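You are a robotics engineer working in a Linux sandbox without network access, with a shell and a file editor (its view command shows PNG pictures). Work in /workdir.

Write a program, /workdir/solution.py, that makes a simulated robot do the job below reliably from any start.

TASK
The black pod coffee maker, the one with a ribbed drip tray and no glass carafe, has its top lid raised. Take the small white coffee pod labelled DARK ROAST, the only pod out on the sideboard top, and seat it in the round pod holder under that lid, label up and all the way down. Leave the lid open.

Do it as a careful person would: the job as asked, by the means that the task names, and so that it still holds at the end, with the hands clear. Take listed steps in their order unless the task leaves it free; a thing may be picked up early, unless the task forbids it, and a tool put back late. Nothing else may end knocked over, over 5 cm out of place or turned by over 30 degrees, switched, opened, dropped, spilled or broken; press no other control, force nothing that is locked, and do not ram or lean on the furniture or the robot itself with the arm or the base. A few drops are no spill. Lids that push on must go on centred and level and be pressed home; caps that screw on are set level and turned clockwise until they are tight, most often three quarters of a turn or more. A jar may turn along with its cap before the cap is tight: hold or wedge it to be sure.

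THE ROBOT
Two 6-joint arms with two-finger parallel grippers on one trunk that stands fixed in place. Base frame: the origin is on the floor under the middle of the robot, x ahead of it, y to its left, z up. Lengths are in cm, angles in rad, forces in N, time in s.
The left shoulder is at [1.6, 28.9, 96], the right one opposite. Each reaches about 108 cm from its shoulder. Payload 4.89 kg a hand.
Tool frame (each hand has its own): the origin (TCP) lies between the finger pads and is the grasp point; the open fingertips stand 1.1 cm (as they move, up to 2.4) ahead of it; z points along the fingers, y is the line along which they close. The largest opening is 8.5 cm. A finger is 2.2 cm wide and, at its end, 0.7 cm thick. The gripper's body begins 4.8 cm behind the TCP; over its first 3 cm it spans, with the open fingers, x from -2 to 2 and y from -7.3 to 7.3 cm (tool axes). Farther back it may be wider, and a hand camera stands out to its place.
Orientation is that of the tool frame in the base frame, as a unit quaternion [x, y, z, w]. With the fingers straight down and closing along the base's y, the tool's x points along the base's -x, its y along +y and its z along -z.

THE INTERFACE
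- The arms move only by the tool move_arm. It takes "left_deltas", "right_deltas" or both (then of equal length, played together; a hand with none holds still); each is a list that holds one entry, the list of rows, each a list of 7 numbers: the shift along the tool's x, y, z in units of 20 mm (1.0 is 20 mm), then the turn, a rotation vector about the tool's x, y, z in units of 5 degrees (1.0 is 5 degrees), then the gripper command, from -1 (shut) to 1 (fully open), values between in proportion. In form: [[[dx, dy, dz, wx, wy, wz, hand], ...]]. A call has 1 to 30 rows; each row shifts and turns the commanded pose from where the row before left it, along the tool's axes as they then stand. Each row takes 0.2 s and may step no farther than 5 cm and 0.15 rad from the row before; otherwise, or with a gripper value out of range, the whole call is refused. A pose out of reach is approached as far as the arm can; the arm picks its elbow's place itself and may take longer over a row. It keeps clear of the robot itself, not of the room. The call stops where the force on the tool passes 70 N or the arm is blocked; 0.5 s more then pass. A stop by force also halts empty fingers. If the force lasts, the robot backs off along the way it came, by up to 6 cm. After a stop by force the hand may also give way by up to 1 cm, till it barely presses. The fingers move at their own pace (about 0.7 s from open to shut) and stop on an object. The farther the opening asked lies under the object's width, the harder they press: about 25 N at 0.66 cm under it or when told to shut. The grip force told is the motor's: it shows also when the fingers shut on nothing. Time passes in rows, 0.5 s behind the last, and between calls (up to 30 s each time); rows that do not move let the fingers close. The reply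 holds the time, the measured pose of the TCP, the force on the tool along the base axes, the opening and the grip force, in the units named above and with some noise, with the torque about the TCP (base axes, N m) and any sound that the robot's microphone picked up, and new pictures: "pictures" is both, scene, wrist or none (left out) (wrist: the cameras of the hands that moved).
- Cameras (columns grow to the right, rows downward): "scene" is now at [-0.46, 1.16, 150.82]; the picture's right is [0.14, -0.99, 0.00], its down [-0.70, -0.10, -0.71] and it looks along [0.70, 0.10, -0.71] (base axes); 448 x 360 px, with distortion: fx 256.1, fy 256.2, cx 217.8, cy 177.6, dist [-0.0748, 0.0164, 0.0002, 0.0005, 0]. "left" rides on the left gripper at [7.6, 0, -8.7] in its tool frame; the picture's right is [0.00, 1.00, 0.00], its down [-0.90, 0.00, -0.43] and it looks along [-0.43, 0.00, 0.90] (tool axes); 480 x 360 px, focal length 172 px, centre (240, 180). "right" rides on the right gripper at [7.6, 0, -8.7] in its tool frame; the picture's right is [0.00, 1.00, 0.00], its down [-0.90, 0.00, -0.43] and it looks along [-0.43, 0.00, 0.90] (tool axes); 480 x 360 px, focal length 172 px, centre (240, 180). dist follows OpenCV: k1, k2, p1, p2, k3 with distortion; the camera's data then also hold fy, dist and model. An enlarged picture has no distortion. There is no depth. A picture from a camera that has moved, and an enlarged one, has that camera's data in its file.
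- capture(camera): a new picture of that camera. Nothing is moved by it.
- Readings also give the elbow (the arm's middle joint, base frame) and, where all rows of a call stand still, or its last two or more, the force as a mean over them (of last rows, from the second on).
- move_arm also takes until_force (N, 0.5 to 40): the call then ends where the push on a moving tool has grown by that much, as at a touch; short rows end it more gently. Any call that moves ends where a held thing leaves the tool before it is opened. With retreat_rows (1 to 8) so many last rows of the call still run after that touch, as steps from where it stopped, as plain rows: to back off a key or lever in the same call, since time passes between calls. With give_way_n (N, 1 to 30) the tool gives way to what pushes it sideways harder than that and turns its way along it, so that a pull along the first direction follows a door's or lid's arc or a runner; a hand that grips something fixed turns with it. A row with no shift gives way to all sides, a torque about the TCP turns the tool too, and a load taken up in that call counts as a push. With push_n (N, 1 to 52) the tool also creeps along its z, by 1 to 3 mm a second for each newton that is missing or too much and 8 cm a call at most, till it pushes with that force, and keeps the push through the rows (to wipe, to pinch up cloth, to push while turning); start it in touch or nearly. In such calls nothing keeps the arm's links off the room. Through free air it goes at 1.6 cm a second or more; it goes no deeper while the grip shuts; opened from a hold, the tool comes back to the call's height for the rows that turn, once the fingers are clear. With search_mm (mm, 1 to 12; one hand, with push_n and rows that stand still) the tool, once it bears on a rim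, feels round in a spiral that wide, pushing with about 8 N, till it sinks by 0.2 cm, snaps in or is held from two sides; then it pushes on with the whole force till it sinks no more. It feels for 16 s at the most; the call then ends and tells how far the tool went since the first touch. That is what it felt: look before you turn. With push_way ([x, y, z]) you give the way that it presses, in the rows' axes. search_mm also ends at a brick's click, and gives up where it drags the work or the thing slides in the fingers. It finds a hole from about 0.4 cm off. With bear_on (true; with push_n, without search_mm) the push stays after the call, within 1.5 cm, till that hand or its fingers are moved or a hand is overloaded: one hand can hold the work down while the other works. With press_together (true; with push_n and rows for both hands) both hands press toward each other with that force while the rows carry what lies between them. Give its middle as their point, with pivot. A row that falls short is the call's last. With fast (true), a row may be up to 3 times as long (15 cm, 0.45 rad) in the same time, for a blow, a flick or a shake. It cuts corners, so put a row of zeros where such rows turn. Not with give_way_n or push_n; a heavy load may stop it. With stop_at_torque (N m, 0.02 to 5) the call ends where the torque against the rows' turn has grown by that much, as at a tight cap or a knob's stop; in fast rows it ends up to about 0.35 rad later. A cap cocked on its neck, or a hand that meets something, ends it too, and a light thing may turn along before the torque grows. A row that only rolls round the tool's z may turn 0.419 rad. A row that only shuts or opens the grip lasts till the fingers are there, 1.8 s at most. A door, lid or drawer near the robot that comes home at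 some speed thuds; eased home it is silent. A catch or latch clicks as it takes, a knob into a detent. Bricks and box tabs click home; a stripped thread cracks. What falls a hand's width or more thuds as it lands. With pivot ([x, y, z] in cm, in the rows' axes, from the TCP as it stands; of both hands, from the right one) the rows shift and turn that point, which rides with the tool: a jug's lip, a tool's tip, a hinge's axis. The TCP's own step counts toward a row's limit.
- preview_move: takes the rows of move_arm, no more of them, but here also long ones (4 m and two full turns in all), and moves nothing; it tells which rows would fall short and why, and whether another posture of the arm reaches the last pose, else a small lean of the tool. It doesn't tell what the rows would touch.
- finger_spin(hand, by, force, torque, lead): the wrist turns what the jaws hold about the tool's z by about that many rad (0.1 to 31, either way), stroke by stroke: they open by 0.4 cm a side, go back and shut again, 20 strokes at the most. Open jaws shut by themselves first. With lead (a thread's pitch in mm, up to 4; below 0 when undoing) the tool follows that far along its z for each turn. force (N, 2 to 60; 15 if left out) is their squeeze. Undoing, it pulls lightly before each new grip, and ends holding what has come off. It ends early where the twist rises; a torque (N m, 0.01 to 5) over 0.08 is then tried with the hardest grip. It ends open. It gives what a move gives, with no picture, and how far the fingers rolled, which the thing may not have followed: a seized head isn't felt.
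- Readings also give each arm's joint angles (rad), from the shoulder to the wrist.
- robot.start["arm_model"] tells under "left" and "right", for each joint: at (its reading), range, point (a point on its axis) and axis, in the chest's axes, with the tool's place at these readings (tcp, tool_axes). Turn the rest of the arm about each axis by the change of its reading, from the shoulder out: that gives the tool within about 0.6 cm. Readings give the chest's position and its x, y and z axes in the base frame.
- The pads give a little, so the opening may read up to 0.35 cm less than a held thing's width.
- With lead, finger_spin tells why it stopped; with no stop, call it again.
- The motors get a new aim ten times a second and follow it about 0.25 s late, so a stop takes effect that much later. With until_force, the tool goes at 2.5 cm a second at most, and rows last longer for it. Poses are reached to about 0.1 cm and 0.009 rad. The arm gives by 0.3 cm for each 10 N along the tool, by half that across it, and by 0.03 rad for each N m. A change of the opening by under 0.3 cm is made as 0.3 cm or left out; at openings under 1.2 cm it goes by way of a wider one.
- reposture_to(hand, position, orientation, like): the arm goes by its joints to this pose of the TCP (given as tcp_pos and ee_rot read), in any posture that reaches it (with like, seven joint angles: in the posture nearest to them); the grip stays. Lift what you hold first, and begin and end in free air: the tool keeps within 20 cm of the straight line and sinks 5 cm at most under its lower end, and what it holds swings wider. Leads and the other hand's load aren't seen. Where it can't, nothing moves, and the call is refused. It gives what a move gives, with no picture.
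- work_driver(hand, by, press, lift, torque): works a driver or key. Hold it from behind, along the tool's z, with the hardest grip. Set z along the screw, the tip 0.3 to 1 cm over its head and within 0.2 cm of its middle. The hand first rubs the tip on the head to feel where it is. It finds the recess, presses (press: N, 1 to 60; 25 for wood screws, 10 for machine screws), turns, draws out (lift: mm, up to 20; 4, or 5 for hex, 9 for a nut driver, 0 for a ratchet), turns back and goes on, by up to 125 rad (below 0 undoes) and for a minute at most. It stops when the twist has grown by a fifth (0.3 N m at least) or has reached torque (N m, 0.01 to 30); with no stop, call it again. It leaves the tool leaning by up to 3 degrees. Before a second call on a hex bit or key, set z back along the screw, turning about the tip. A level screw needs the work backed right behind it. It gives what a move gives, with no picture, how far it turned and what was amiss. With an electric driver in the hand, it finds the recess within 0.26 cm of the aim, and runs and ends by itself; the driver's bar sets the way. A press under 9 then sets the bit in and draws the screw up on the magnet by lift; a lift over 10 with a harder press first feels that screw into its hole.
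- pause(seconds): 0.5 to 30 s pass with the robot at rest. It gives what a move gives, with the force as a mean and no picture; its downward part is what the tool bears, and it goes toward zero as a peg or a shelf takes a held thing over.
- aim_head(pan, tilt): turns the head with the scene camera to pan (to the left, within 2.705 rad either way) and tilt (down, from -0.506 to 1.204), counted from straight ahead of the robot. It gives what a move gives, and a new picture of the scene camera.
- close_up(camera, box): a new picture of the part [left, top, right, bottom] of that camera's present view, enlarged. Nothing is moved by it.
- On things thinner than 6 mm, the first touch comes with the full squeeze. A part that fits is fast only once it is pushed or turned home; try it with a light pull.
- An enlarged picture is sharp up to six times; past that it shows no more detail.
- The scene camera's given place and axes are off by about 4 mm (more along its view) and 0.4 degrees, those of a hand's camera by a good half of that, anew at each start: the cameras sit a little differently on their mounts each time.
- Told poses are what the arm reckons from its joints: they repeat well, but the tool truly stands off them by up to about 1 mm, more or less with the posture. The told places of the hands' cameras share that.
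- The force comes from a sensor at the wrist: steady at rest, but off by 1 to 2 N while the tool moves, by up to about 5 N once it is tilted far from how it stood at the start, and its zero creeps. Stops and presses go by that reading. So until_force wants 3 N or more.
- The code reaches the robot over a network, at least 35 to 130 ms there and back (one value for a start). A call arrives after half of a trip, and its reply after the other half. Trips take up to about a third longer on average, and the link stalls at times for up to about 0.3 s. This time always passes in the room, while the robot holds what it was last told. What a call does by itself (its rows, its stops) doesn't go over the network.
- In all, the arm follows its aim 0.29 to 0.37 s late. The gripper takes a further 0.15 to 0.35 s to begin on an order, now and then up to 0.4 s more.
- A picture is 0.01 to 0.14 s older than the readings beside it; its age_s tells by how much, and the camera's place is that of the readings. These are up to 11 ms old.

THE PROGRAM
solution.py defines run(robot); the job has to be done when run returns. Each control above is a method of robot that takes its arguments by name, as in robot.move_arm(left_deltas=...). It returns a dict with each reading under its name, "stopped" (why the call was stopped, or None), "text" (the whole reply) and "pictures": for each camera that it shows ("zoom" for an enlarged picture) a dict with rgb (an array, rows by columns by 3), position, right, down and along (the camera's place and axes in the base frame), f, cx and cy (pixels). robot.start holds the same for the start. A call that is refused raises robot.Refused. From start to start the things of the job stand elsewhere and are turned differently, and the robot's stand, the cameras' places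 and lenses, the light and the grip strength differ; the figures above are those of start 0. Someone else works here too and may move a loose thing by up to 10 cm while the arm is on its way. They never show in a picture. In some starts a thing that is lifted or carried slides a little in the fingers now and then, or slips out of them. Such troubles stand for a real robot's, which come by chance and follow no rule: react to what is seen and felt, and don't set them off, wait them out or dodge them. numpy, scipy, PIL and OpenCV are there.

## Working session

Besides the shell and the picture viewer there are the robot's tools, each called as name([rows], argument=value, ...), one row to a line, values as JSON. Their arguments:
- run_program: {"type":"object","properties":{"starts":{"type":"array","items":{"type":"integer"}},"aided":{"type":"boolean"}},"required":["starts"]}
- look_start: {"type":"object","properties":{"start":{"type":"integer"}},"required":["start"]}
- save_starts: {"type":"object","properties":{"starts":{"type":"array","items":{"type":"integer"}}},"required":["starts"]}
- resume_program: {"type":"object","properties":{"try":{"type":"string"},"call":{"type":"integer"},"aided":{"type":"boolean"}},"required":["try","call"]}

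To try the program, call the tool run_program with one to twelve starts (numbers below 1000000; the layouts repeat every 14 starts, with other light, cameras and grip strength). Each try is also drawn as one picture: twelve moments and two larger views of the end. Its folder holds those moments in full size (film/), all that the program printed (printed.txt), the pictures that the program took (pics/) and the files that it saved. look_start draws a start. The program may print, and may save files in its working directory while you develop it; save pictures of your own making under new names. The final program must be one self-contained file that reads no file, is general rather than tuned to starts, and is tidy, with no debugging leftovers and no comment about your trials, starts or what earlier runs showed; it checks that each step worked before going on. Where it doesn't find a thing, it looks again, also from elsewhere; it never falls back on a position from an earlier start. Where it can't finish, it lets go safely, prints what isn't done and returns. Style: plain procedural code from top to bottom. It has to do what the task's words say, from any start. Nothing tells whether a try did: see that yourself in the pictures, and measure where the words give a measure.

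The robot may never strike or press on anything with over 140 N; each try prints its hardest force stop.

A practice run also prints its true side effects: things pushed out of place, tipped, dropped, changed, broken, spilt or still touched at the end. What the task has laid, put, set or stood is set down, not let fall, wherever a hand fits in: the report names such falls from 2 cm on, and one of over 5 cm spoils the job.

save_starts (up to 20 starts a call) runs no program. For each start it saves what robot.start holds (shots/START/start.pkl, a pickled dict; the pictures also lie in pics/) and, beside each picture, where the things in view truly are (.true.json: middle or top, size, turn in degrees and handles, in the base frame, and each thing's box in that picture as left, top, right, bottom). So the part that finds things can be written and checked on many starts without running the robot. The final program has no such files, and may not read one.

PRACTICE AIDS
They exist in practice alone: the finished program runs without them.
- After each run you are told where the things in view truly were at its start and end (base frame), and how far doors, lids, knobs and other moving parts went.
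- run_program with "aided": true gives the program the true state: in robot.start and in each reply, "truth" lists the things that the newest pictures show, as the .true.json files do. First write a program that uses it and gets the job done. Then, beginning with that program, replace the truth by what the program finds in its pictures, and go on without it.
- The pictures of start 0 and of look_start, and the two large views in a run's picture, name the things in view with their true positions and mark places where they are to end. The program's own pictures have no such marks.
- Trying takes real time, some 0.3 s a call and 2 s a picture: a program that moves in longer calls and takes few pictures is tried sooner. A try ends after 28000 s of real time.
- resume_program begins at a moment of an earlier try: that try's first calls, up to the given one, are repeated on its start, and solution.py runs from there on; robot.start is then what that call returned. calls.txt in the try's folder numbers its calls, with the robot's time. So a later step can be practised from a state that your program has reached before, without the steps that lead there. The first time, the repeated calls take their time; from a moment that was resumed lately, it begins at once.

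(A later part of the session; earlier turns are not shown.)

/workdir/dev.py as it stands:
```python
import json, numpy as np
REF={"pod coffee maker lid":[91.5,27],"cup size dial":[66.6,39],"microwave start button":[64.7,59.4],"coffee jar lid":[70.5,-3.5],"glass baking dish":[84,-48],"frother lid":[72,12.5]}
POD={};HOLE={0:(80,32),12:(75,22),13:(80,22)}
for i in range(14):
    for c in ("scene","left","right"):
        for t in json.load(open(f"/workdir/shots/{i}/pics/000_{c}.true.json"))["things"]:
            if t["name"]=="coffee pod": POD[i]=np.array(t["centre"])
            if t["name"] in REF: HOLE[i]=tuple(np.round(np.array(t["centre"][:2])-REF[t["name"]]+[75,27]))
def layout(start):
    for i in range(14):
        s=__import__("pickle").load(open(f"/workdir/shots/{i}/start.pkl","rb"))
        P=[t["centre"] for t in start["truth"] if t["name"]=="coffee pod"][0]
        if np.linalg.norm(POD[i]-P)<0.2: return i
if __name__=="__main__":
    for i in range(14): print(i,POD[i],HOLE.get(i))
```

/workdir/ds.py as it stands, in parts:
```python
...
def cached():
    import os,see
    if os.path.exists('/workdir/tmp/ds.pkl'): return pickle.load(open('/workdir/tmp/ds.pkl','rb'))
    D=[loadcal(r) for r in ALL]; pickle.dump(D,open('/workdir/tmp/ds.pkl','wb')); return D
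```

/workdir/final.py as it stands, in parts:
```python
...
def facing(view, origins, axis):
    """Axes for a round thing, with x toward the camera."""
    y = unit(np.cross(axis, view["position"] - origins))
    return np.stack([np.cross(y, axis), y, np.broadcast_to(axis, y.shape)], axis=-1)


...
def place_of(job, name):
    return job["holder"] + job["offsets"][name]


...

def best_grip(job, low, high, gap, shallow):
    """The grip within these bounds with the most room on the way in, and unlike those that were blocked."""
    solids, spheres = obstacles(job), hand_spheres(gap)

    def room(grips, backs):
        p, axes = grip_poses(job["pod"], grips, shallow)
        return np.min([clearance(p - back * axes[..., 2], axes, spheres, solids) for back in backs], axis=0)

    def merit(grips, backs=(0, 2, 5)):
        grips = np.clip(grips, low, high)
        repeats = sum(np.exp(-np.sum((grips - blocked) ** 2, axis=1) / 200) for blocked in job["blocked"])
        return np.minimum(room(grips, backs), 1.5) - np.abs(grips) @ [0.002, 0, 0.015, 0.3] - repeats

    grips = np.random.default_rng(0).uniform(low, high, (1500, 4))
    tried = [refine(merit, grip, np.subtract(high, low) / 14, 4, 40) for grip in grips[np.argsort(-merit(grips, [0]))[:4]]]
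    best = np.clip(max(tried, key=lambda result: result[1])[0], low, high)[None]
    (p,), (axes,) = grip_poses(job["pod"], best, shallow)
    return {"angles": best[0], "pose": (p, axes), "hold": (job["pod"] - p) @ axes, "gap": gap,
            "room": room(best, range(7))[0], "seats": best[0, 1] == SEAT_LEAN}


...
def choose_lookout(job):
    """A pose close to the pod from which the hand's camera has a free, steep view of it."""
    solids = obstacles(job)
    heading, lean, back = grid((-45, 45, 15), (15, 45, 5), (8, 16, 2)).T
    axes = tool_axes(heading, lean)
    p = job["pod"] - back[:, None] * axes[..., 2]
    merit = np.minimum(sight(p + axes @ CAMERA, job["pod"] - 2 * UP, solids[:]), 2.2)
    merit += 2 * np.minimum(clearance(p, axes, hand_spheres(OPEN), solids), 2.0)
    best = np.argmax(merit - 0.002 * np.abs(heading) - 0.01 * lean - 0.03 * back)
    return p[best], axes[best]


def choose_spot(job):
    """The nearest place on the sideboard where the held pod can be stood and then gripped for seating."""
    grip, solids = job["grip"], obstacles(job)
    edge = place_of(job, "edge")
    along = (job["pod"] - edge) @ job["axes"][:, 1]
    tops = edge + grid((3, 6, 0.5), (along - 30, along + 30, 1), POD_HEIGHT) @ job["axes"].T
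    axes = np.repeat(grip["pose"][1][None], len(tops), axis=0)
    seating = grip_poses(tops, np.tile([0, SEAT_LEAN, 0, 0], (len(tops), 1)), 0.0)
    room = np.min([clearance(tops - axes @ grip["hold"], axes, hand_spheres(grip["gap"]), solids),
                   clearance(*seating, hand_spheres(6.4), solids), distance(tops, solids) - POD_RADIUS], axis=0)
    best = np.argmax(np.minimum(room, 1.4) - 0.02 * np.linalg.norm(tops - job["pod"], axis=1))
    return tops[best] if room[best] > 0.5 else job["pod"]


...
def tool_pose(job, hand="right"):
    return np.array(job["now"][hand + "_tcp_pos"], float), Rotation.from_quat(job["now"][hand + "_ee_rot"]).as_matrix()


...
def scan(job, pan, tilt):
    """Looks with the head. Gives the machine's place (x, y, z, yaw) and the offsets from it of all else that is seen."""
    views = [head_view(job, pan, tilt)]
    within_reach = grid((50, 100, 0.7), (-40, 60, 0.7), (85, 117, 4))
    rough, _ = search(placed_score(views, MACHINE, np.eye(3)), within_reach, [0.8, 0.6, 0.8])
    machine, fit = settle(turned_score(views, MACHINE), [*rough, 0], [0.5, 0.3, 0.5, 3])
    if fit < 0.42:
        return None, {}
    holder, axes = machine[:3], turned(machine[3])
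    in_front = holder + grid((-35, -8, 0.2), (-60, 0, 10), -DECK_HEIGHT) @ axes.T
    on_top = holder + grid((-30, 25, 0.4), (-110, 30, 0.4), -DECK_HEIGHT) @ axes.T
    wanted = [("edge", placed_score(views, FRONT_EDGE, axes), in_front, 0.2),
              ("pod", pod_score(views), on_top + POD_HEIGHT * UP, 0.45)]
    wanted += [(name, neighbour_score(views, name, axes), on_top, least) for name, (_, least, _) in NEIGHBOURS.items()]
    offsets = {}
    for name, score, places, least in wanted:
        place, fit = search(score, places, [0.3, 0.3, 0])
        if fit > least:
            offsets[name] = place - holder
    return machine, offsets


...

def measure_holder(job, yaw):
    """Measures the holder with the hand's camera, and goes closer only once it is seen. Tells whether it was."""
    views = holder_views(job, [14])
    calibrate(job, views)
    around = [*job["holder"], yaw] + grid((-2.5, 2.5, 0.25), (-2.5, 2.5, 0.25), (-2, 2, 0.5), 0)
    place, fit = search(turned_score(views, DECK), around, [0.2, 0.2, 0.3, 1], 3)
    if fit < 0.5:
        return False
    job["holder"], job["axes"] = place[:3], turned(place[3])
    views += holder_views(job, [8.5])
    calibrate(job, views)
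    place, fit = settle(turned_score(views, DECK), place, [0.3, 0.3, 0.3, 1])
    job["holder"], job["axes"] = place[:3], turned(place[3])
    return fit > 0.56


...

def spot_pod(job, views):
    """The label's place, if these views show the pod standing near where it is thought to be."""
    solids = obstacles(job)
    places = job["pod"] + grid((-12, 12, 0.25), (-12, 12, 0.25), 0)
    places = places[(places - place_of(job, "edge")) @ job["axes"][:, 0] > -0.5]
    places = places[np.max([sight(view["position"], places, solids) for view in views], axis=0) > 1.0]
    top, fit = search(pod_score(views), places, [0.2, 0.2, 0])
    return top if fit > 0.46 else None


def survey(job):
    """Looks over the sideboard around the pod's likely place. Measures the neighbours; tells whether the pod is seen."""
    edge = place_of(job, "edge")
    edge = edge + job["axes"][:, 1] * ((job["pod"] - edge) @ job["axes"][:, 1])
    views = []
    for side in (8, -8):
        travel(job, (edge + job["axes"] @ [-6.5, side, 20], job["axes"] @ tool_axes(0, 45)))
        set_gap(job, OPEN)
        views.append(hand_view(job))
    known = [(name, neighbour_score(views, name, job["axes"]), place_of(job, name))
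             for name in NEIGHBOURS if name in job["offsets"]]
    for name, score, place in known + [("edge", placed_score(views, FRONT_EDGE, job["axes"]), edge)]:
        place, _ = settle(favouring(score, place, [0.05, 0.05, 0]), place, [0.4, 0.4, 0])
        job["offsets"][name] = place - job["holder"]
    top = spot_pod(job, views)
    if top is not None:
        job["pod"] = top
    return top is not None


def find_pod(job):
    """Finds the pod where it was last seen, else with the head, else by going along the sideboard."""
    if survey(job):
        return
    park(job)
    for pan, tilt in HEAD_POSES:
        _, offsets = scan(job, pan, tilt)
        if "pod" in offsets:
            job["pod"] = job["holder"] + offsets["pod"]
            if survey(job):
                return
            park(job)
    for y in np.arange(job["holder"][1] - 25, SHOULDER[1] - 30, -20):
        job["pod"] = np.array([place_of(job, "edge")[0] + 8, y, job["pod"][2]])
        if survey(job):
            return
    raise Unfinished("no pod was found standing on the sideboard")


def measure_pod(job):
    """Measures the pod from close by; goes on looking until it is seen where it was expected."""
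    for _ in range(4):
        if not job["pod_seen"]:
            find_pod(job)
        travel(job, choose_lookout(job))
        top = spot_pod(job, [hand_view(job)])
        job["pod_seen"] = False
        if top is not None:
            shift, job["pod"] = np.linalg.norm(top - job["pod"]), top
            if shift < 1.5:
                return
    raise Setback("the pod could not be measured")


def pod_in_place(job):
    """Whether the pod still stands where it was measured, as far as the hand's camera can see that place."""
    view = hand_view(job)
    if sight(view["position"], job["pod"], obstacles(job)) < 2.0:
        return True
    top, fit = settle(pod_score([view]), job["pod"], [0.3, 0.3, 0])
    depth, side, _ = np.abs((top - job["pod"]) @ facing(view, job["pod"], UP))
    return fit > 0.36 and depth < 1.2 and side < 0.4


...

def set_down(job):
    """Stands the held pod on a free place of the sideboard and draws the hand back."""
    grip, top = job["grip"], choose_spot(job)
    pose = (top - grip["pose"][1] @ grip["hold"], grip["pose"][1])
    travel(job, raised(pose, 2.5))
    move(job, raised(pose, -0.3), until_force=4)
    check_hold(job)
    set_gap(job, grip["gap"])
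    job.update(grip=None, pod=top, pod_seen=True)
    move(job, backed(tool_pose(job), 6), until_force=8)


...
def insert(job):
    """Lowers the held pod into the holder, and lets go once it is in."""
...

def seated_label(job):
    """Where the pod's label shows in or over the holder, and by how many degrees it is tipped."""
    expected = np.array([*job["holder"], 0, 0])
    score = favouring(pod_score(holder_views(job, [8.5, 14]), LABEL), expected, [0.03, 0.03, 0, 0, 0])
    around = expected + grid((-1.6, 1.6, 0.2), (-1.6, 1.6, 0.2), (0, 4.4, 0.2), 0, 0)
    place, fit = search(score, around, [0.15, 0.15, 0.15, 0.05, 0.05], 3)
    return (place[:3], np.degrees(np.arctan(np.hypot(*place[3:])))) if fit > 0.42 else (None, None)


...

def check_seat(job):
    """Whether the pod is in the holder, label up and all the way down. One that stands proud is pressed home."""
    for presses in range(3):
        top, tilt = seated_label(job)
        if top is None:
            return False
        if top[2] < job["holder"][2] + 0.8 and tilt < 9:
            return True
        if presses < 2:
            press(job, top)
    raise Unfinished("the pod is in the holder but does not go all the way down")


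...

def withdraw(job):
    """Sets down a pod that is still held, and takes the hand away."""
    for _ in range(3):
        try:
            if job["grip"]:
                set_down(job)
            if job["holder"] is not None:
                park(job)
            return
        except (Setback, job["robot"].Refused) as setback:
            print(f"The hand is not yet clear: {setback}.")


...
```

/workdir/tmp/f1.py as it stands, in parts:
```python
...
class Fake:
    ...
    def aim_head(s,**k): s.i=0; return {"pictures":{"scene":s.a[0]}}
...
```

```bash
cd /workdir && python3 - <<'EOF'
s=open('final.py').read()
s=s.replace('''    return job["holder"] + job["offsets"][name]''','''    return job["holder"] + job["axes"] @ job["offsets"][name]''')
s=s.replace('''offsets[name] = place - holder\n''','''offsets[name] = (place - holder) @ axes\n''')
s=s.replace('''job["offsets"][name] = place - job["holder"]''','''job["offsets"][name] = (place - job["holder"]) @ job["axes"]''')
s=s.replace('''job["pod"] = job["holder"] + offsets["pod"]''','''job["pod"] = job["holder"] + job["axes"] @ offsets["pod"]''')
s=s.replace('solids[:]','solids')
open('final.py','w').write(s)
EOF
python3 tmp/f1.py | head -7
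cat > tmp/f2.py <<'EOF'
import sys,time; sys.path.insert(0,'/workdir')
from ds import cached
import final as F, numpy as np, collections
from scipy.spatial.transform import Rotation
np.set_printoptions(precision=2,suppress=True,linewidth=250,sign=' ',floatmode='fixed')
REFPOS={"toaster oven":[71,-26,70],"drip coffee maker":[80.5,-23,70],"spice jar":[69,-15,70],"coffee jar":[70.5,-3.5,70],"edge":[64.5,-15,70]}
D=cached(); R=collections.defaultdict(list)
fits=[]
_s=F.settle
def settle(*a,**k):
    r=_s(*a,**k); fits.append(r); return r
F.settle=settle
class Fake:
    def capture(s,**k): return {"pictures":{"right":s.p}}
def mk(a):
    H=a[0]['H']
    return {"robot":Fake(),"holder":H,"axes":np.eye(3),"offsets":{k:np.array(v)-[75,27,101.4] for k,v in REFPOS.items()},"mount_error":np.zeros(3),"blocked":[],"grip":None}
def at(job,p):
    job['robot'].p=p; job['now']={"right_tcp_pos":p['tcp'][0],"right_ee_rot":Rotation.from_matrix(p['tcp'][1]).as_quat(),"right_finger_gap":p['gap']}
if __name__=='__main__':
  rng=np.random.default_rng(1)
  for a in D:
    job=mk(a)
    for p in a[6:]:
        top=np.array(p['pod']['centre'])+[0,0,2.2]; at(job,p)
        if p['tag'] in('near6','near3','near0'):
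            ax=p['tcp'][1]; o=(top-p['tcp'][0])@ax
            if np.hypot(o[0],o[1])>2: continue
            job['pod']=top+[*rng.normal(0,.1,2),0]; fits.clear(); ok=F.pod_in_place(job)
            if not fits: R[p['tag'],'hidden'].append([0]); continue
            t,q=fits[-1]; R[p['tag'],ok].append([*np.abs((t-job['pod'])@F.facing(p,job['pod'],F.UP))[:2],q])
            if not ok: print(p['name'],R[p['tag'],ok][-1])
            for _ in range(6):
                an=rng.uniform(0,6.3); job['pod']=top+rng.uniform(2,10)*np.array([np.cos(an),np.sin(an),0]); fits.clear(); ok=F.pod_in_place(job)
                if fits: R['absent',ok].append([fits[-1][1]])
  for k,v in sorted(R.items(),key=str):
    v=np.array(v); print(f'{str(k):22s}',len(v),'mean',v.mean(0),'min',v.min(0),'max',v.max(0))
EOF
python3 tmp/f2.py
```

```text
machine            17 mean [ 0.28  0.29 -0.20  0.20  0.63  2.01] min [-0.94 -0.45 -0.93 -0.31  0.58  1.90] max [ 1.34  1.45  0.54  1.02  0.68  2.12]
edge               17 mean [ 0.11  2.95  0.50] min [-0.21 -7.83  0.34] max [  0.61  11.46   0.57]
pod                17 mean [ 0.09 -0.23  0.62] min [-0.66 -0.44  0.56] max [ 0.55 -0.06  0.70]
toaster oven       17 mean [-0.01 -0.22  0.65] min [-0.62 -0.45  0.59] max [ 0.51  0.01  0.69]
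drip coffee maker  17 mean [ 0.16 -0.25  0.65] min [-0.12 -0.46  0.60] max [ 0.48 -0.00  0.69]
spice jar          17 mean [ 0.05 -0.17  0.90] min [-0.34 -0.36  0.88] max [ 0.38  0.00  0.91]
coffee jar         17 mean [ 0.03 -0.14  0.73] min [-0.25 -0.29  0.70] max [ 0.33  0.04  0.76]
('absent', np.False_)  183 mean [ 0.20] min [-0.14] max [ 0.87]
('absent', np.True_)   1 mean [ 0.40] min [ 0.40] max [ 0.40]
('near0', 'hidden')    12 mean [ 0.00] min [ 0] max [ 0]
('near0', np.True_)    14 mean [ 0.28  0.06  0.66] min [ 0.02  0.00  0.51] max [ 0.64  0.20  0.80]
('near3', 'hidden')    12 mean [ 0.00] min [ 0] max [ 0]
('near3', np.True_)    14 mean [ 0.23  0.07  0.86] min [ 0.08  0.01  0.72] max [ 0.44  0.14  0.91]
('near6', 'hidden')    12 mean [ 0.00] min [ 0] max [ 0]
('near6', np.True_)    21 mean [ 0.20  0.11  0.84] min [ 0.01  0.02  0.68] max [ 0.76  0.28  0.93]
```

```bash
cd /workdir && ls -la final.py && grep -n 'fit > 0.36\|offsets\[name\] =\|def place_of' -A1 final.py && sed -i 's/return fit > 0.36 and depth/return fit > 0.42 and depth/' final.py && cat > tmp/tail.py <<'EOF'


# ==== DEV TAIL ====
import time as _time, sys as _sys
_depth = [0]
def _log(*a):
    print(" " * _depth[0], *a, file=open("log.txt", "a"))
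def _fmt(v):
    if isinstance(v, np.ndarray):
        if v.shape == (3, 3): return str(np.round(Rotation.from_matrix(v).as_euler("ZXY", degrees=True)).tolist())
        return str(np.round(v, 2).tolist())
    if isinstance(v, (float, np.floating)): return f"{v:.2f}"
    if isinstance(v, (tuple, list)): return "(" + ", ".join(_fmt(x) for x in v) + ")"
    if isinstance(v, dict): return "{" + ", ".join(f"{k}: {_fmt(x)}" for k, x in v.items()) + "}" if "rgb" not in v else "view"
    return str(v)
def _wrap(name, enter=False, extra=None):
    f = globals()[name]
    def g(*a, **k):
        if enter: _log(name + ":")
        _depth[0] += 1
        try: r = f(*a, **k)
        except Exception as e:
            _depth[0] -= 1; _log(name, "RAISED", repr(e)); raise
        _depth[0] -= 1
        if extra: _log(name, extra(r, *a, **k))
        elif r is not None: _log(name, "->", _fmt(r))
        return r
    globals()[name] = g
_settle = settle
def settle(*a):
    r = _settle(*a)
    if _sys._getframe(1).f_code.co_name != "search": _log("settle", _fmt(r))
    return r
def _mv(r, job, goal, step=4.4, hand="right", **k):
    n = job["now"]
    return f"{_fmt(goal)} err {_fmt(tool_pose(job, hand)[0] - goal[0])} F {n[hand + '_contact_force']} gap {n[hand + '_finger_gap']} t {n['time_s']} {k or step} {(n['stopped'] or '')[:90]}"
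_wrap("move", extra=_mv); _wrap("search")
_wrap("set_gap", extra=lambda r, job, gap: f"{gap} -> {job['now']['right_finger_gap']}")
_wrap("best_grip", extra=lambda r, *a: _fmt({k: r[k] for k in ("angles", "room")}))
for _n in ("choose_spot", "spot_pod", "pod_in_place", "measure_hold", "seated_label"): _wrap(_n)
for _n in ("measure_holder", "survey", "find_pod", "measure_pod", "pick_up", "set_down", "insert", "check_seat", "press", "withdraw"): _wrap(_n, True)
_wrap("scan", True, extra=lambda r, *a: list(r[1]))
_run = run
def run(robot):
    t = _time.time()
    _run(robot)
    _log("real time", round(_time.time() - t))
    robot.aim_head(pan=0.0, tilt=-0.5)
EOF
cat > mk.sh <<'EOF'
#!/bin/bash
cd /workdir; if [ "$1" = dev ]; then cat final.py tmp/tail.py > solution.py; else cp final.py solution.py; fi; python3 -c "import solution"
EOF
chmod +x mk.sh; ./mk.sh dev
```

```text
-rw-r--r-- 1 agent agent 42431 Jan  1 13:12 final.py
370:def place_of(job, name):
371-    return job["holder"] + job["axes"] @ job["offsets"][name]
--
616:            offsets[name] = (place - holder) @ axes
617-    return machine, offsets
--
744:    return fit > 0.36 and depth < 1.2 and side < 0.4
745-
```

run_program(starts=[70,79])

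```text
start 70: the program ran to its end; ended at 73 s after 42 calls; force stops 0; side effects: none; picture: runs/021_start70/film.png
truly, at the start (base frame, cm): coffee pod middle [73.5, -30.1, 72.2], turned 30.0 degrees
truly, at the end (base frame, cm): coffee pod middle [80.2, 32.1, 99.4], turned 76.0 degrees; microwave start button middle [69.7, 64.4, 120.8], slid to -0.0 (shut 0.0, open 0.2)
truly, parts that move: microwave start button slides from 0 (shut) to 2 (open) mm: -0 at the start, -0 to -0 on the way, -0 at the end; pod coffee maker lid turns from 0 (shut) to 100 (open) degrees: 100 at the start, 100 to 100 on the way, 100 at the end; cup size dial turns from 0 (shut) to 100 (open) degrees: 0 at the start, 0 to 0 on the way, 0 at the end; brew button slides from 0 (shut) to 2 (open) mm: -0 at the start, -0 to -0 on the way, -0 at the end; filter basket slides from 0 (shut) to 115 (open) mm: 0 at the start, 0 to 0 on the way, 0 at the end; microwave stop button slides from 0 (shut) to 2 (open) mm: -0 at the start, -0 to -0 on the way, -0 at the end; microwave time dial turns from 0 (shut) to 330 (open) degrees: 0 at the start, 0 to 0 on the way, 0 at the end; toaster oven door turns from 0 (shut) to 88 (open) degrees: -0 at the start, -0 to -0 on the way, -0 at the end
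The pod is seated in the holder, label up.

start 79: the program ran to its end; ended at 175 s after 93 calls; force stops 0; side effects: none; picture: runs/021_start79/film.png
truly, at the start (base frame, cm): coffee pod middle [71.7, -23.4, 72.2], turned 132.0 degrees; coffee jar lid middle [70.5, -3.5, 86.6], turned -90.0 degrees; microwave start button middle [64.7, 59.5, 120.8], slid to -0.0 (shut 0.0, open 0.2)
truly, at the end (base frame, cm): coffee pod middle [75.2, 27.2, 99.4], turned 179.0 degrees; microwave start button middle [64.7, 59.5, 120.8], slid to -0.0 (shut 0.0, open 0.2)
truly, parts that move: microwave start button slides from 0 (shut) to 2 (open) mm: -0 at the start, -0 to -0 on the way, -0 at the end; microwave stop button slides from 0 (shut) to 2 (open) mm: -0 at the start, -0 to -0 on the way, -0 at the end; microwave time dial turns from 0 (shut) to 330 (open) degrees: 0 at the start, 0 to 0 on the way, 0 at the end; pod coffee maker lid turns from 0 (shut) to 100 (open) degrees: 100 at the start, 100 to 100 on the way, 100 at the end; cup size dial turns from 0 (shut) to 100 (open) degrees: 0 at the start, 0 to 0 on the way, 0 at the end; brew button slides from 0 (shut) to 2 (open) mm: -0 at the start, -0 to -0 on the way, -0 at the end; filter basket slides from 0 (shut) to 115 (open) mm: 0 at the start, 0 to 0 on the way, 0 at the end; brew switch turns from 0 (shut) to 50 (open) degrees: -0 at the start, -0 to -0 on the way, -0 at the end
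Trying again: the pod caught on the holder's rim.
Trying again: the pod caught on the holder's rim.
Trying again: the pod caught on the holder's rim.
The pod is seated in the holder, label up.
```

```bash
cd /workdir && cut -c1-190 runs/021_start79/log.txt | sed 's/stopped in row/STOP/'
```

```text
 move ([30.0, 45.0, 120.0], [-0.0, 0.0, 180.0]) err [0.03, -0.06, 0.03] F [0.6, -0.6, -0.2] gap 8.52 t 2.3 4.4 
 move ([28.0, -48.0, 120.0], [-0.0, 0.0, 180.0]) err [-0.02, 0.08, 0.0] F [0.4, -0.2, 0.1] gap 8.52 t 5.0 4.4 
 scan:
  search -> ([75.61, 26.35, 100.96], 0.64)
  settle ([75.69, 26.38, 100.9, -0.14], 0.64)
  search -> ([65.21, -12.14, 69.5], 0.52)
  search -> ([72.42, -24.3, 73.9], 0.60)
  search -> ([71.58, -26.89, 69.5], 0.69)
  search -> ([81.2, -23.89, 69.5], 0.66)
  search -> ([69.68, -15.82, 69.5], 0.88)
  search -> ([71.17, -4.26, 69.5], 0.74)
 scan ['edge', 'pod', 'toaster oven', 'drip coffee maker', 'spice jar', 'coffee jar']
 measure_holder:
  move ([72.15, 22.86, 114.9], [45.0, 0.0, 123.0]) err [-0.03, -0.06, -0.23] F [-2.5, -0.7, -0.6] gap 8.52 t 13.8 4.4 
  set_gap 8.5 -> 8.52
  settle ([-0.29, 0.16, 0.07], 0.44)
  search -> ([75.07, 26.97, 101.58, 0.6], 0.78)
  move ([74.04, 25.92, 110.08], [46.0, 0.0, 123.0]) err [-0.02, 0.09, 0.02] F [-2.0, -0.6, -0.5] gap 8.52 t 15.6 4.4 
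  set_gap 8.5 -> 8.52
  settle ([0.02, 0.0, -0.09], 0.44)
  settle ([75.2, 27.12, 101.37, 0.77], 0.74)
 measure_holder -> True
 pick_up:
  measure_pod:
   find_pod:
    survey:
     move ([58.88, -15.78, 89.97], [1.0, 0.0, 135.0]) err [0.24, -0.08, -0.19] F [-1.6, 0.4, 1.1] gap 8.52 t 21.6 2.2 
     set_gap 8.5 -> 8.52
     move ([59.09, -31.78, 89.97], [1.0, 0.0, 135.0]) err [0.08, 0.04, 0.02] F [-2.0, 0.4, 0.9] gap 8.52 t 23.6 4.4 
     set_gap 8.5 -> 8.52
     settle ([71.24, -26.18, 69.97], 0.36)
     settle ([80.52, -22.98, 69.97], 0.37)
     settle ([69.05, -15.04, 69.97], 0.80)
     settle ([70.43, -3.81, 69.97], 0.57)
     settle ([64.64, -23.66, 69.97], 0.44)
      search -> ([71.92, -23.42, 74.37], 0.62)
     spot_pod -> [71.92, -23.42, 74.37]
    survey -> True
   move ([68.61, -22.53, 83.76], [-15.0, 0.0, 160.0]) err [-0.02, 0.04, -0.02] F [-0.9, 0.3, 0.9] gap 8.52 t 27.5 2.2 
    search -> ([71.71, -23.48, 74.37], 0.72)
   spot_pod -> [71.71, -23.48, 74.37]
  best_grip {angles: [-9.98, 57.0, 0.0, 0.0], room: -0.91}
  best_grip {angles: [-43.28, 19.18, -0.82, 0.01], room: 0.48}
  set_gap 5.8 -> 5.84
  move ([64.59, -22.5, 83.75], [-15.0, 0.0, 160.0]) err [0.04, 0.0, -0.02] F [0.0, 0.1, 0.5] gap 5.84 t 32.6 2.2 
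  move ([66.03, -21.78, 83.24], [-43.0, -1.0, 161.0]) err [-0.0, 0.0, 0.0] F [-0.8, 0.5, 0.6] gap 5.84 t 35.1 2.2 
  move ([70.03, -21.78, 80.24], [-43.0, -1.0, 161.0]) err [-0.07, 0.0, -0.01] F [-0.4, 0.6, 0.4] gap 5.84 t 36.6 2.2 
   settle ([71.59, -23.48, 74.37], 0.77)
  pod_in_place -> True
  move ([70.72, -22.49, 77.4], [-43.0, -1.0, 161.0]) err [0.04, 0.05, 0.01] F [-0.3, 0.6, 0.6] gap 5.84 t 38.8 {'until_force': 6} 
   settle ([71.54, -23.44, 74.37], 0.78)
  pod_in_place -> True
  move ([71.41, -23.19, 74.57], [-43.0, -1.0, 161.0]) err [-0.01, -0.04, -0.01] F [-0.2, 0.5, 0.8] gap 5.84 t 41.0 {'until_force': 6} 
   settle ([71.5, -23.4, 74.37], 0.72)
  pod_in_place -> True
  set_gap 0.0 -> 5.0
  move ([71.41, -23.19, 76.77], [-43.0, -1.0, 161.0]) err [0.02, 0.01, -0.03] F [-0.6, 0.5, 0.2] gap 5.0 t 44.8 {'until_force': 8} 
 set_down:
  choose_spot -> [67.68, -26.53, 74.37]
  move ([62.43, -23.18, 79.74], [-43.0, -1.0, 161.0]) err [0.08, 0.01, -0.04] F [0.0, 0.6, 0.6] gap 5.0 t 50.0 {'until_force': 8} 
  move ([63.38, -26.25, 77.07], [-43.0, -1.0, 161.0]) err [-0.08, 0.04, 0.05] F [-0.3, 1.0, 1.1] gap 5.0 t 51.3 2.2 
  move ([67.38, -26.25, 77.07], [-43.0, -1.0, 161.0]) err [0.02, 0.03, -0.05] F [-0.4, 0.1, 0.8] gap 5.0 t 53.8 {'until_force': 8} 
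  move ([67.38, -26.25, 74.27], [-43.0, -1.0, 161.0]) err [0.04, 0.01, 0.33] F [-0.2, 0.1, 1.3] gap 4.96 t 55.9 {'until_force': 4} STOP 2 (right hand): the force on the tool change
  set_gap 5.8 -> 5.8
  move ([66.03, -24.82, 80.27], [-43.0, -1.0, 161.0]) err [0.02, -0.05, 0.01] F [-0.4, 0.3, 0.3] gap 5.8 t 60.5 {'until_force': 8} 
 pick_up:
  measure_pod:
   move ([65.68, -26.0, 82.09], [-15.0, 0.0, 165.0]) err [-0.08, 0.08, 0.01] F [-0.3, 0.2, 0.2] gap 5.8 t 63.3 2.2 
    search -> ([67.59, -26.52, 74.37], 0.67)
   spot_pod -> [67.59, -26.52, 74.37]
  best_grip {angles: [0.0, 57.0, 0.0, 0.0], room: 2.17}
  set_gap 6.4 -> 6.4
  move ([61.56, -26.52, 77.28], [0.0, 0.0, 123.0]) err [0.02, -0.03, -0.07] F [-2.0, 0.5, 1.2] gap 6.4 t 69.5 2.2 
   settle ([68.04, -26.52, 74.37], 0.91)
  pod_in_place -> True
  move ([64.07, -26.52, 75.65], [0.0, 0.0, 123.0]) err [0.02, -0.05, 0.0] F [-1.9, 0.7, 1.0] gap 6.4 t 71.7 {'until_force': 6} 
   settle ([68.08, -26.51, 74.37], 0.86)
  pod_in_place -> True
  move ([66.59, -26.52, 74.02], [0.0, 0.0, 123.0]) err [-0.01, 0.06, 0.06] F [-2.0, 0.8, 0.7] gap 6.4 t 73.8 {'until_force': 6} 
   settle ([68.11, -26.47, 74.37], 0.69)
  pod_in_place -> True
  set_gap 0.0 -> 5.0
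  move ([66.59, -26.52, 76.22], [0.0, 0.0, 123.0]) err [-0.06, -0.03, -0.02] F [-2.0, 0.4, 0.7] gap 5.0 t 77.8 {'until_force': 8} 
 insert:
  move ([62.53, -26.55, 88.2], [0.0, -0.0, 123.0]) err [0.03, 0.01, -0.04] F [-1.4, 0.6, 0.2] gap 4.96 t 80.4 2.2 
  move ([71.58, 23.4, 110.74], [46.0, 0.0, 123.0]) err [-0.04, -0.11, 0.15] F [-1.7, -1.0, -0.6] gap 4.96 t 86.5 2.2 
  move ([74.5, 26.4, 108.02], [46.0, 0.0, 123.0]) err [-0.03, 0.02, 0.04] F [-1.6, -0.3, -0.5] gap 4.96 t 88.0 2.2 
   search -> ([75.01, 26.98, 108.42, -0.05, -0.05], 0.69)
  measure_hold -> ([75.01, 26.98, 108.42], [-0.05, -0.05, 1.0])
  move ([74.55, 26.45, 108.06], [46.0, 0.0, 123.0]) err [0.05, -0.04, -0.02] F [-1.5, -0.3, -0.9] gap 4.96 t 89.2 {'until_force': 8} 
  move ([74.55, 26.45, 101.01], [46.0, 0.0, 123.0]) err [-0.01, -0.03, 1.76] F [-2.2, -0.5, -0.4] gap 4.96 t 92.3 {'until_force': 4} STOP 2 (right hand): the force on the tool chan
  move ([74.55, 26.45, 108.06], [46.0, 0.0, 123.0]) err [0.01, 0.07, 0.06] F [-1.5, -0.7, -1.0] gap 4.96 t 95.3 {'until_force': 8} 
 insert RAISED Setback("the pod caught on the holder's rim")
 insert:
  move ([74.5, 26.4, 108.02], [46.0, 0.0, 123.0]) err [-0.05, 0.02, -0.03] F [-1.9, -0.4, -0.8] gap 4.96 t 96.7 2.2 
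   search -> ([75.02, 27.17, 108.36, -0.06, -0.02], 0.69)
  measure_hold -> ([75.02, 27.17, 108.36], [-0.06, -0.02, 1.0])
  move ([74.51, 26.33, 107.99], [46.0, 0.0, 123.0]) err [0.04, -0.01, 0.0] F [-1.9, -0.7, -0.8] gap 4.96 t 97.9 {'until_force': 8} 
  move ([74.51, 26.33, 101.0], [46.0, 0.0, 123.0]) err [-0.01, 0.0, 1.7] F [-1.7, -0.5, 0.7] gap 4.96 t 101.0 {'until_force': 4} STOP 2 (right hand): the force on the tool changed 
  move ([74.51, 26.33, 107.99], [46.0, 0.0, 123.0]) err [-0.03, -0.06, 0.02] F [-1.8, -0.4, -0.9] gap 4.96 t 104.0 {'until_force': 8} 
 insert RAISED Setback("the pod caught on the holder's rim")
 set_down:
  choose_spot -> [67.65, -24.52, 74.37]
  move ([71.56, 23.26, 110.74], [46.0, 0.0, 123.0]) err [0.04, 0.06, -0.02] F [-1.9, -0.3, -0.7] gap 4.96 t 106.1 2.2 
  move ([62.66, -24.52, 88.52], [0.0, 0.0, 123.0]) err [-0.07, -0.0, 0.02] F [-2.3, 1.0, 0.8] gap 4.96 t 112.0 2.2 
  move ([66.66, -24.52, 76.52], [0.0, 0.0, 123.0]) err [0.02, -0.0, 0.04] F [-2.6, 0.6, 0.7] gap 4.96 t 114.1 2.2 
  move ([66.66, -24.52, 73.72], [0.0, 0.0, 123.0]) err [-0.01, 0.02, 1.47] F [-1.7, 0.8, 1.5] gap 4.96 t 115.7 {'until_force': 4} STOP 1 (right hand): the force on the tool changed
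  set_gap 6.4 -> 6.44
  move ([61.64, -24.51, 78.48], [0.0, -0.0, 123.0]) err [-0.02, -0.03, -0.0] F [-1.8, 0.7, 0.5] gap 6.44 t 120.4 {'until_force': 8} 
 pick_up:
  measure_pod:
   move ([65.58, -24.52, 82.09], [-0.0, 0.0, 165.0]) err [-0.03, -0.05, -0.07] F [-0.5, 0.3, 0.1] gap 6.44 t 123.9 2.2 
    search -> ([67.67, -24.56, 74.37], 0.66)
   spot_pod -> [67.67, -24.56, 74.37]
  best_grip {angles: [0.0, 57.0, 0.0, 0.0], room: 2.17}
  set_gap 6.4 -> 6.44
  move ([61.64, -24.56, 77.28], [0.0, 0.0, 123.0]) err [0.11, -0.01, 0.06] F [-1.9, 0.6, 0.8] gap 6.44 t 128.5 2.2 
   settle ([68.15, -24.56, 74.37], 0.89)
  pod_in_place -> True
  move ([64.16, -24.56, 75.65], [0.0, 0.0, 123.0]) err [-0.03, 0.02, 0.0] F [-2.5, 0.4, 1.1] gap 6.44 t 130.7 {'until_force': 6} 
   settle ([68.03, -24.56, 74.37], 0.87)
  pod_in_place -> True
  move ([66.68, -24.56, 74.02], [0.0, 0.0, 123.0]) err [-0.02, -0.02, -0.03] F [-2.3, 0.4, 0.7] gap 6.44 t 132.9 {'until_force': 6} 
   settle ([68.12, -24.55, 74.37], 0.65)
  pod_in_place -> True
  set_gap 0.0 -> 4.96
  move ([66.68, -24.56, 76.22], [0.0, 0.0, 123.0]) err [-0.06, -0.02, 0.0] F [-1.9, 0.6, 0.2] gap 4.96 t 136.9 {'until_force': 8} 
 insert:
  move ([62.62, -24.58, 88.22], [-0.0, 0.0, 123.0]) err [0.09, 0.06, 0.03] F [-2.3, 0.2, 0.4] gap 4.96 t 139.4 2.2 
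  move ([71.58, 23.4, 110.74], [46.0, 0.0, 123.0]) err [-0.02, 0.0, -0.01] F [-1.8, -0.8, -0.8] gap 4.96 t 145.3 2.2 
  move ([74.5, 26.4, 108.02], [46.0, 0.0, 123.0]) err [-0.0, 0.08, -0.05] F [-2.0, -0.7, -0.2] gap 4.96 t 146.8 2.2 
   search -> ([75.65, 27.74, 107.87, -0.05, -0.04], 0.59)
  measure_hold -> ([75.65, 27.74, 107.87], [-0.05, -0.04, 1.0])
  move ([73.94, 25.78, 107.97], [46.0, 0.0, 123.0]) err [-0.05, -0.02, 0.03] F [-2.4, -0.2, -0.5] gap 4.96 t 148.1 {'until_force': 8} 
  move ([73.94, 25.78, 101.47], [46.0, 0.0, 123.0]) err [-0.03, -0.01, 1.73] F [-1.3, 0.8, 0.5] gap 4.96 t 151.1 {'until_force': 4} STOP 2 (right hand): the force on the tool chang
  move ([73.94, 25.78, 107.97], [46.0, 0.0, 123.0]) err [0.06, -0.0, 0.02] F [-1.9, -0.7, -0.9] gap 4.96 t 153.8 {'until_force': 8} 
 insert RAISED Setback("the pod caught on the holder's rim")
 insert:
  move ([74.5, 26.4, 108.02], [46.0, 0.0, 123.0]) err [0.02, 0.02, 0.01] F [-2.2, -0.7, -0.5] gap 4.96 t 155.2 2.2 
   search -> ([75.24, 27.36, 108.15, -0.05, 0.01], 0.73)
  measure_hold -> ([75.24, 27.36, 108.15], [-0.05, 0.01, 1.0])
  move ([74.36, 26.21, 108.03], [46.0, 0.0, 123.0]) err [0.03, 0.0, -0.01] F [-1.8, -0.4, -0.9] gap 4.96 t 156.4 {'until_force': 8} 
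  move ([74.36, 26.21, 101.25], [46.0, 0.0, 123.0]) err [-0.07, 0.02, 1.57] F [-1.5, 0.2, 0.5] gap 4.96 t 159.5 {'until_force': 4} STOP 2 (right hand): the force on the tool change
  move ([74.29, 26.23, 102.97], [46.0, -0.0, 123.0]) err [0.01, -0.07, 0.01] F [-2.2, -0.6, -0.2] gap 4.96 t 160.6 4.4 
  set_gap 5.6 -> 5.6
  move ([74.29, 26.23, 107.08], [46.0, -0.0, 123.0]) err [0.02, -0.03, -0.13] F [-1.7, -0.2, -1.2] gap 5.6 t 163.2 2.2 
 check_seat:
   move ([74.17, 26.07, 109.87], [46.0, 0.0, 123.0]) err [0.07, -0.03, 0.05] F [-2.0, -0.5, -0.6] gap 5.6 t 164.6 4.4 
   set_gap 8.5 -> 8.52
   move ([71.72, 23.54, 115.37], [46.0, 0.0, 123.0]) err [0.0, -0.0, 0.01] F [-1.6, -0.5, -0.8] gap 8.52 t 167.5 4.4 
   set_gap 8.5 -> 8.52
   search -> ([75.51, 27.56, 101.41, -0.01, -0.0], 0.83)
  seated_label -> ([75.51, 27.56, 101.41], 0.36)
 check_seat -> True
 withdraw:
  move ([28.0, -48.0, 120.0], [-0.0, 0.0, 180.0]) err [-0.08, 0.08, -0.2] F [0.5, -0.3, 0.1] gap 8.52 t 172.9 4.4 
 real time 380
```

```bash
cd /workdir && for d in runs/019_*; do echo -n "$d: "; grep -B1 -h '^low' $d/log.txt | sed 's/stopped.*/STOP/' | tr '\n' ' ' | cut -c1-150; echo; done; grep -A12 '^ insert' runs/021_start70/log.txt | cut -c1-150; grep 'seated_label\|0\.[0-9]*\])*, 0\.[0-9]*)$' runs/021_start70/log.txt | tail -3; grep -A14 measure_holder: runs/021_start70/log.txt | grep 'settle\|search'
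```

```text
runs/019_start41: move 4 [ 79.3  21.4 101.2] err [ 0.06 -0.03  1.41] [1.8, 0.9, 1.8] 5.0 40.6 STOP low [80.0, 22.0, 100.8] 1 

runs/019_start43: move 4 [ 74.2  21.2 101.3] err [0.03 0.   1.61] [2.3, 1.4, 1.9] 5.0 40.7 STOP low [75.0, 22.0, 101.0] 0 

runs/019_start44: move 4 [ 69.2  26.2 101.8] err [-0.03 -0.01  0.94] [2.5, 1.3, 2.5] 4.97 63.9 STOP low [70.0, 27.0, 99.9] 2 

runs/019_start46: move 4 [ 69.3  26.2 101.1] err [0.08 0.   1.54] [1.3, 1.8, 0.3] 5.0 42.4 STOP low [70.0, 27.0, 100.9] 0 

runs/019_start48: move 4 [ 74.4  26.3 101.3] err [ 0.04 -0.01  1.36] [1.9, -0.8, -0.9] 4.96 55.6 STOP low [75.0, 27.0, 100.8] 0 

runs/019_start49: move 4 [ 74.4  21.4 101.2] err [0.02 0.02 1.45] [0.9, -0.6, 0.6] 4.97 56.3 STOP low [75.1, 22.0, 100.8] 0 

runs/019_start50: move 4 [ 74.2  31.3 101.2] err [0.09 0.03 1.56] [1.9, 0.1, 1.3] 4.95 39.0 STOP low [75.1, 32.1, 100.9] 1 

runs/019_start51: move 4 [ 74.2  26.2 101.3] err [ 0.05 -0.01  1.64] [-0.6, -0.4, 0.5] 5.0 59.1 STOP low [75.0, 27.0, 101.0] 0 

runs/019_start53: move 4 [ 74.3  26.3 101.3] err [ 0.   -0.01  1.47] [-0.4, -2.1, 2.2] 4.97 64.0 STOP low [75.1, 27.0, 100.9] 0 

runs/019_start54: move 4 [ 74.3  21.3 101.2] err [0.07 0.01 1.51] [5.5, -2.1, 3.0] 4.97 39.7 STOP low [75.1, 22.0, 100.9] 0 

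 insert:
  move ([68.59, -30.14, 83.19], [0.0, 0.0, 123.0]) err [0.06, 0.05, 0.04] F [-3.4, 3.4, 1.4] gap 4.95 t 43.6 {'until_force': 8} 
  move ([76.47, 28.35, 110.71], [45.0, 0.0, 123.0]) err [-0.43, -0.14, 0.31] F [0.0, 1.5, 1.3] gap 4.95 t 51.1 2.2 
  move ([79.42, 31.33, 107.99], [45.0, 0.0, 123.0]) err [-0.01, 0.04, -0.04] F [-0.2, 2.3, 0.1] gap 4.95 t 52.5 2.2 
   search -> ([80.16, 32.13, 107.47, 0.0, 0.0], 0.88)
  measure_hold -> ([80.16, 32.13, 107.47], [0.0, 0.0, 1.0])
  move ([79.38, 31.29, 107.95], [45.0, 0.0, 123.0]) err [0.03, 0.06, 0.02] F [-0.5, 2.1, 0.2] gap 4.95 t 53.7 {'until_force': 8} 
  move ([79.38, 31.29, 101.82], [45.0, 0.0, 123.0]) err [0.01, 0.0, 0.95] F [0.1, 2.7, 2.2] gap 4.95 t 56.8 {'until_force': 4} stopped in row 2 (right
  move ([79.39, 31.29, 102.92], [45.0, 0.0, 123.0]) err [0.0, -0.03, 0.05] F [0.0, 2.4, 0.9] gap 4.95 t 57.9 4.4 
  set_gap 5.6 -> 5.62
  move ([79.37, 31.27, 106.99], [46.0, -0.0, 123.0]) err [0.05, -0.03, -0.08] F [0.0, 2.6, 1.4] gap 5.66 t 60.7 2.2 
 check_seat:
   move ([79.09, 31.0, 109.84], [45.0, 0.0, 123.0]) err [-0.07, 0.02, -0.01] F [0.1, 2.7, 0.8] gap 5.66 t 62.0 4.4 
   search -> ([80.16, 32.13, 107.47, 0.0, 0.0], 0.88)
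   search -> ([80.41, 32.27, 101.48, 0.0, 0.0], 0.86)
  seated_label -> ([80.41, 32.27, 101.48], 0.20)
  settle ([-0.09, 0.07, -0.09], 0.49)
  search -> ([80.08, 32.01, 101.41, 0.28], 0.80)
  settle ([0.0, -0.0, -0.01], 0.47)
  settle ([80.12, 32.05, 101.34, 0.38], 0.77)
```

```bash
cd /workdir && ls runs/021_start79/pics | tr '\n' ' ' | cut -c1-900; cat $(ls runs/021_start79/pics/*right.json | tail -1) | cut -c1-700
```

```text
000_left.json 000_left.png 000_right.json 000_right.png 000_scene.json 000_scene.png 003_scene.json 003_scene.png 004_zoom.json 004_zoom.png 005_zoom.json 005_zoom.png 006_zoom.json 006_zoom.png 009_right.json 009_right.png 011_right.json 011_right.png 014_right.json 014_right.png 016_right.json 016_right.png 019_right.json 019_right.png 025_right.json 025_right.png 028_right.json 028_right.png 030_right.json 030_right.png 044_right.json 044_right.png 048_right.json 048_right.png 050_right.json 050_right.png 052_right.json 052_right.png 060_right.json 060_right.png 066_right.json 066_right.png 081_right.json 081_right.png 084_right.json 084_right.png 086_right.json 086_right.png 088_right.json 088_right.png 096_right.json 096_right.png 102_right.json 102_right.png 111_right.json 111_right.png 113_right.json 113_right.png 116_scene.json 116_scene.png 
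{"position": [63.66, 15.38, 113.75], "right": [-0.7164, 0.6977, -0.0004], "down": [0.0922, 0.0953, 0.9912], "along": [0.6915, 0.7101, -0.1326], "f": 171.5, "cx": 240.0, "cy": 180.0, "age_s": 0.119}
```

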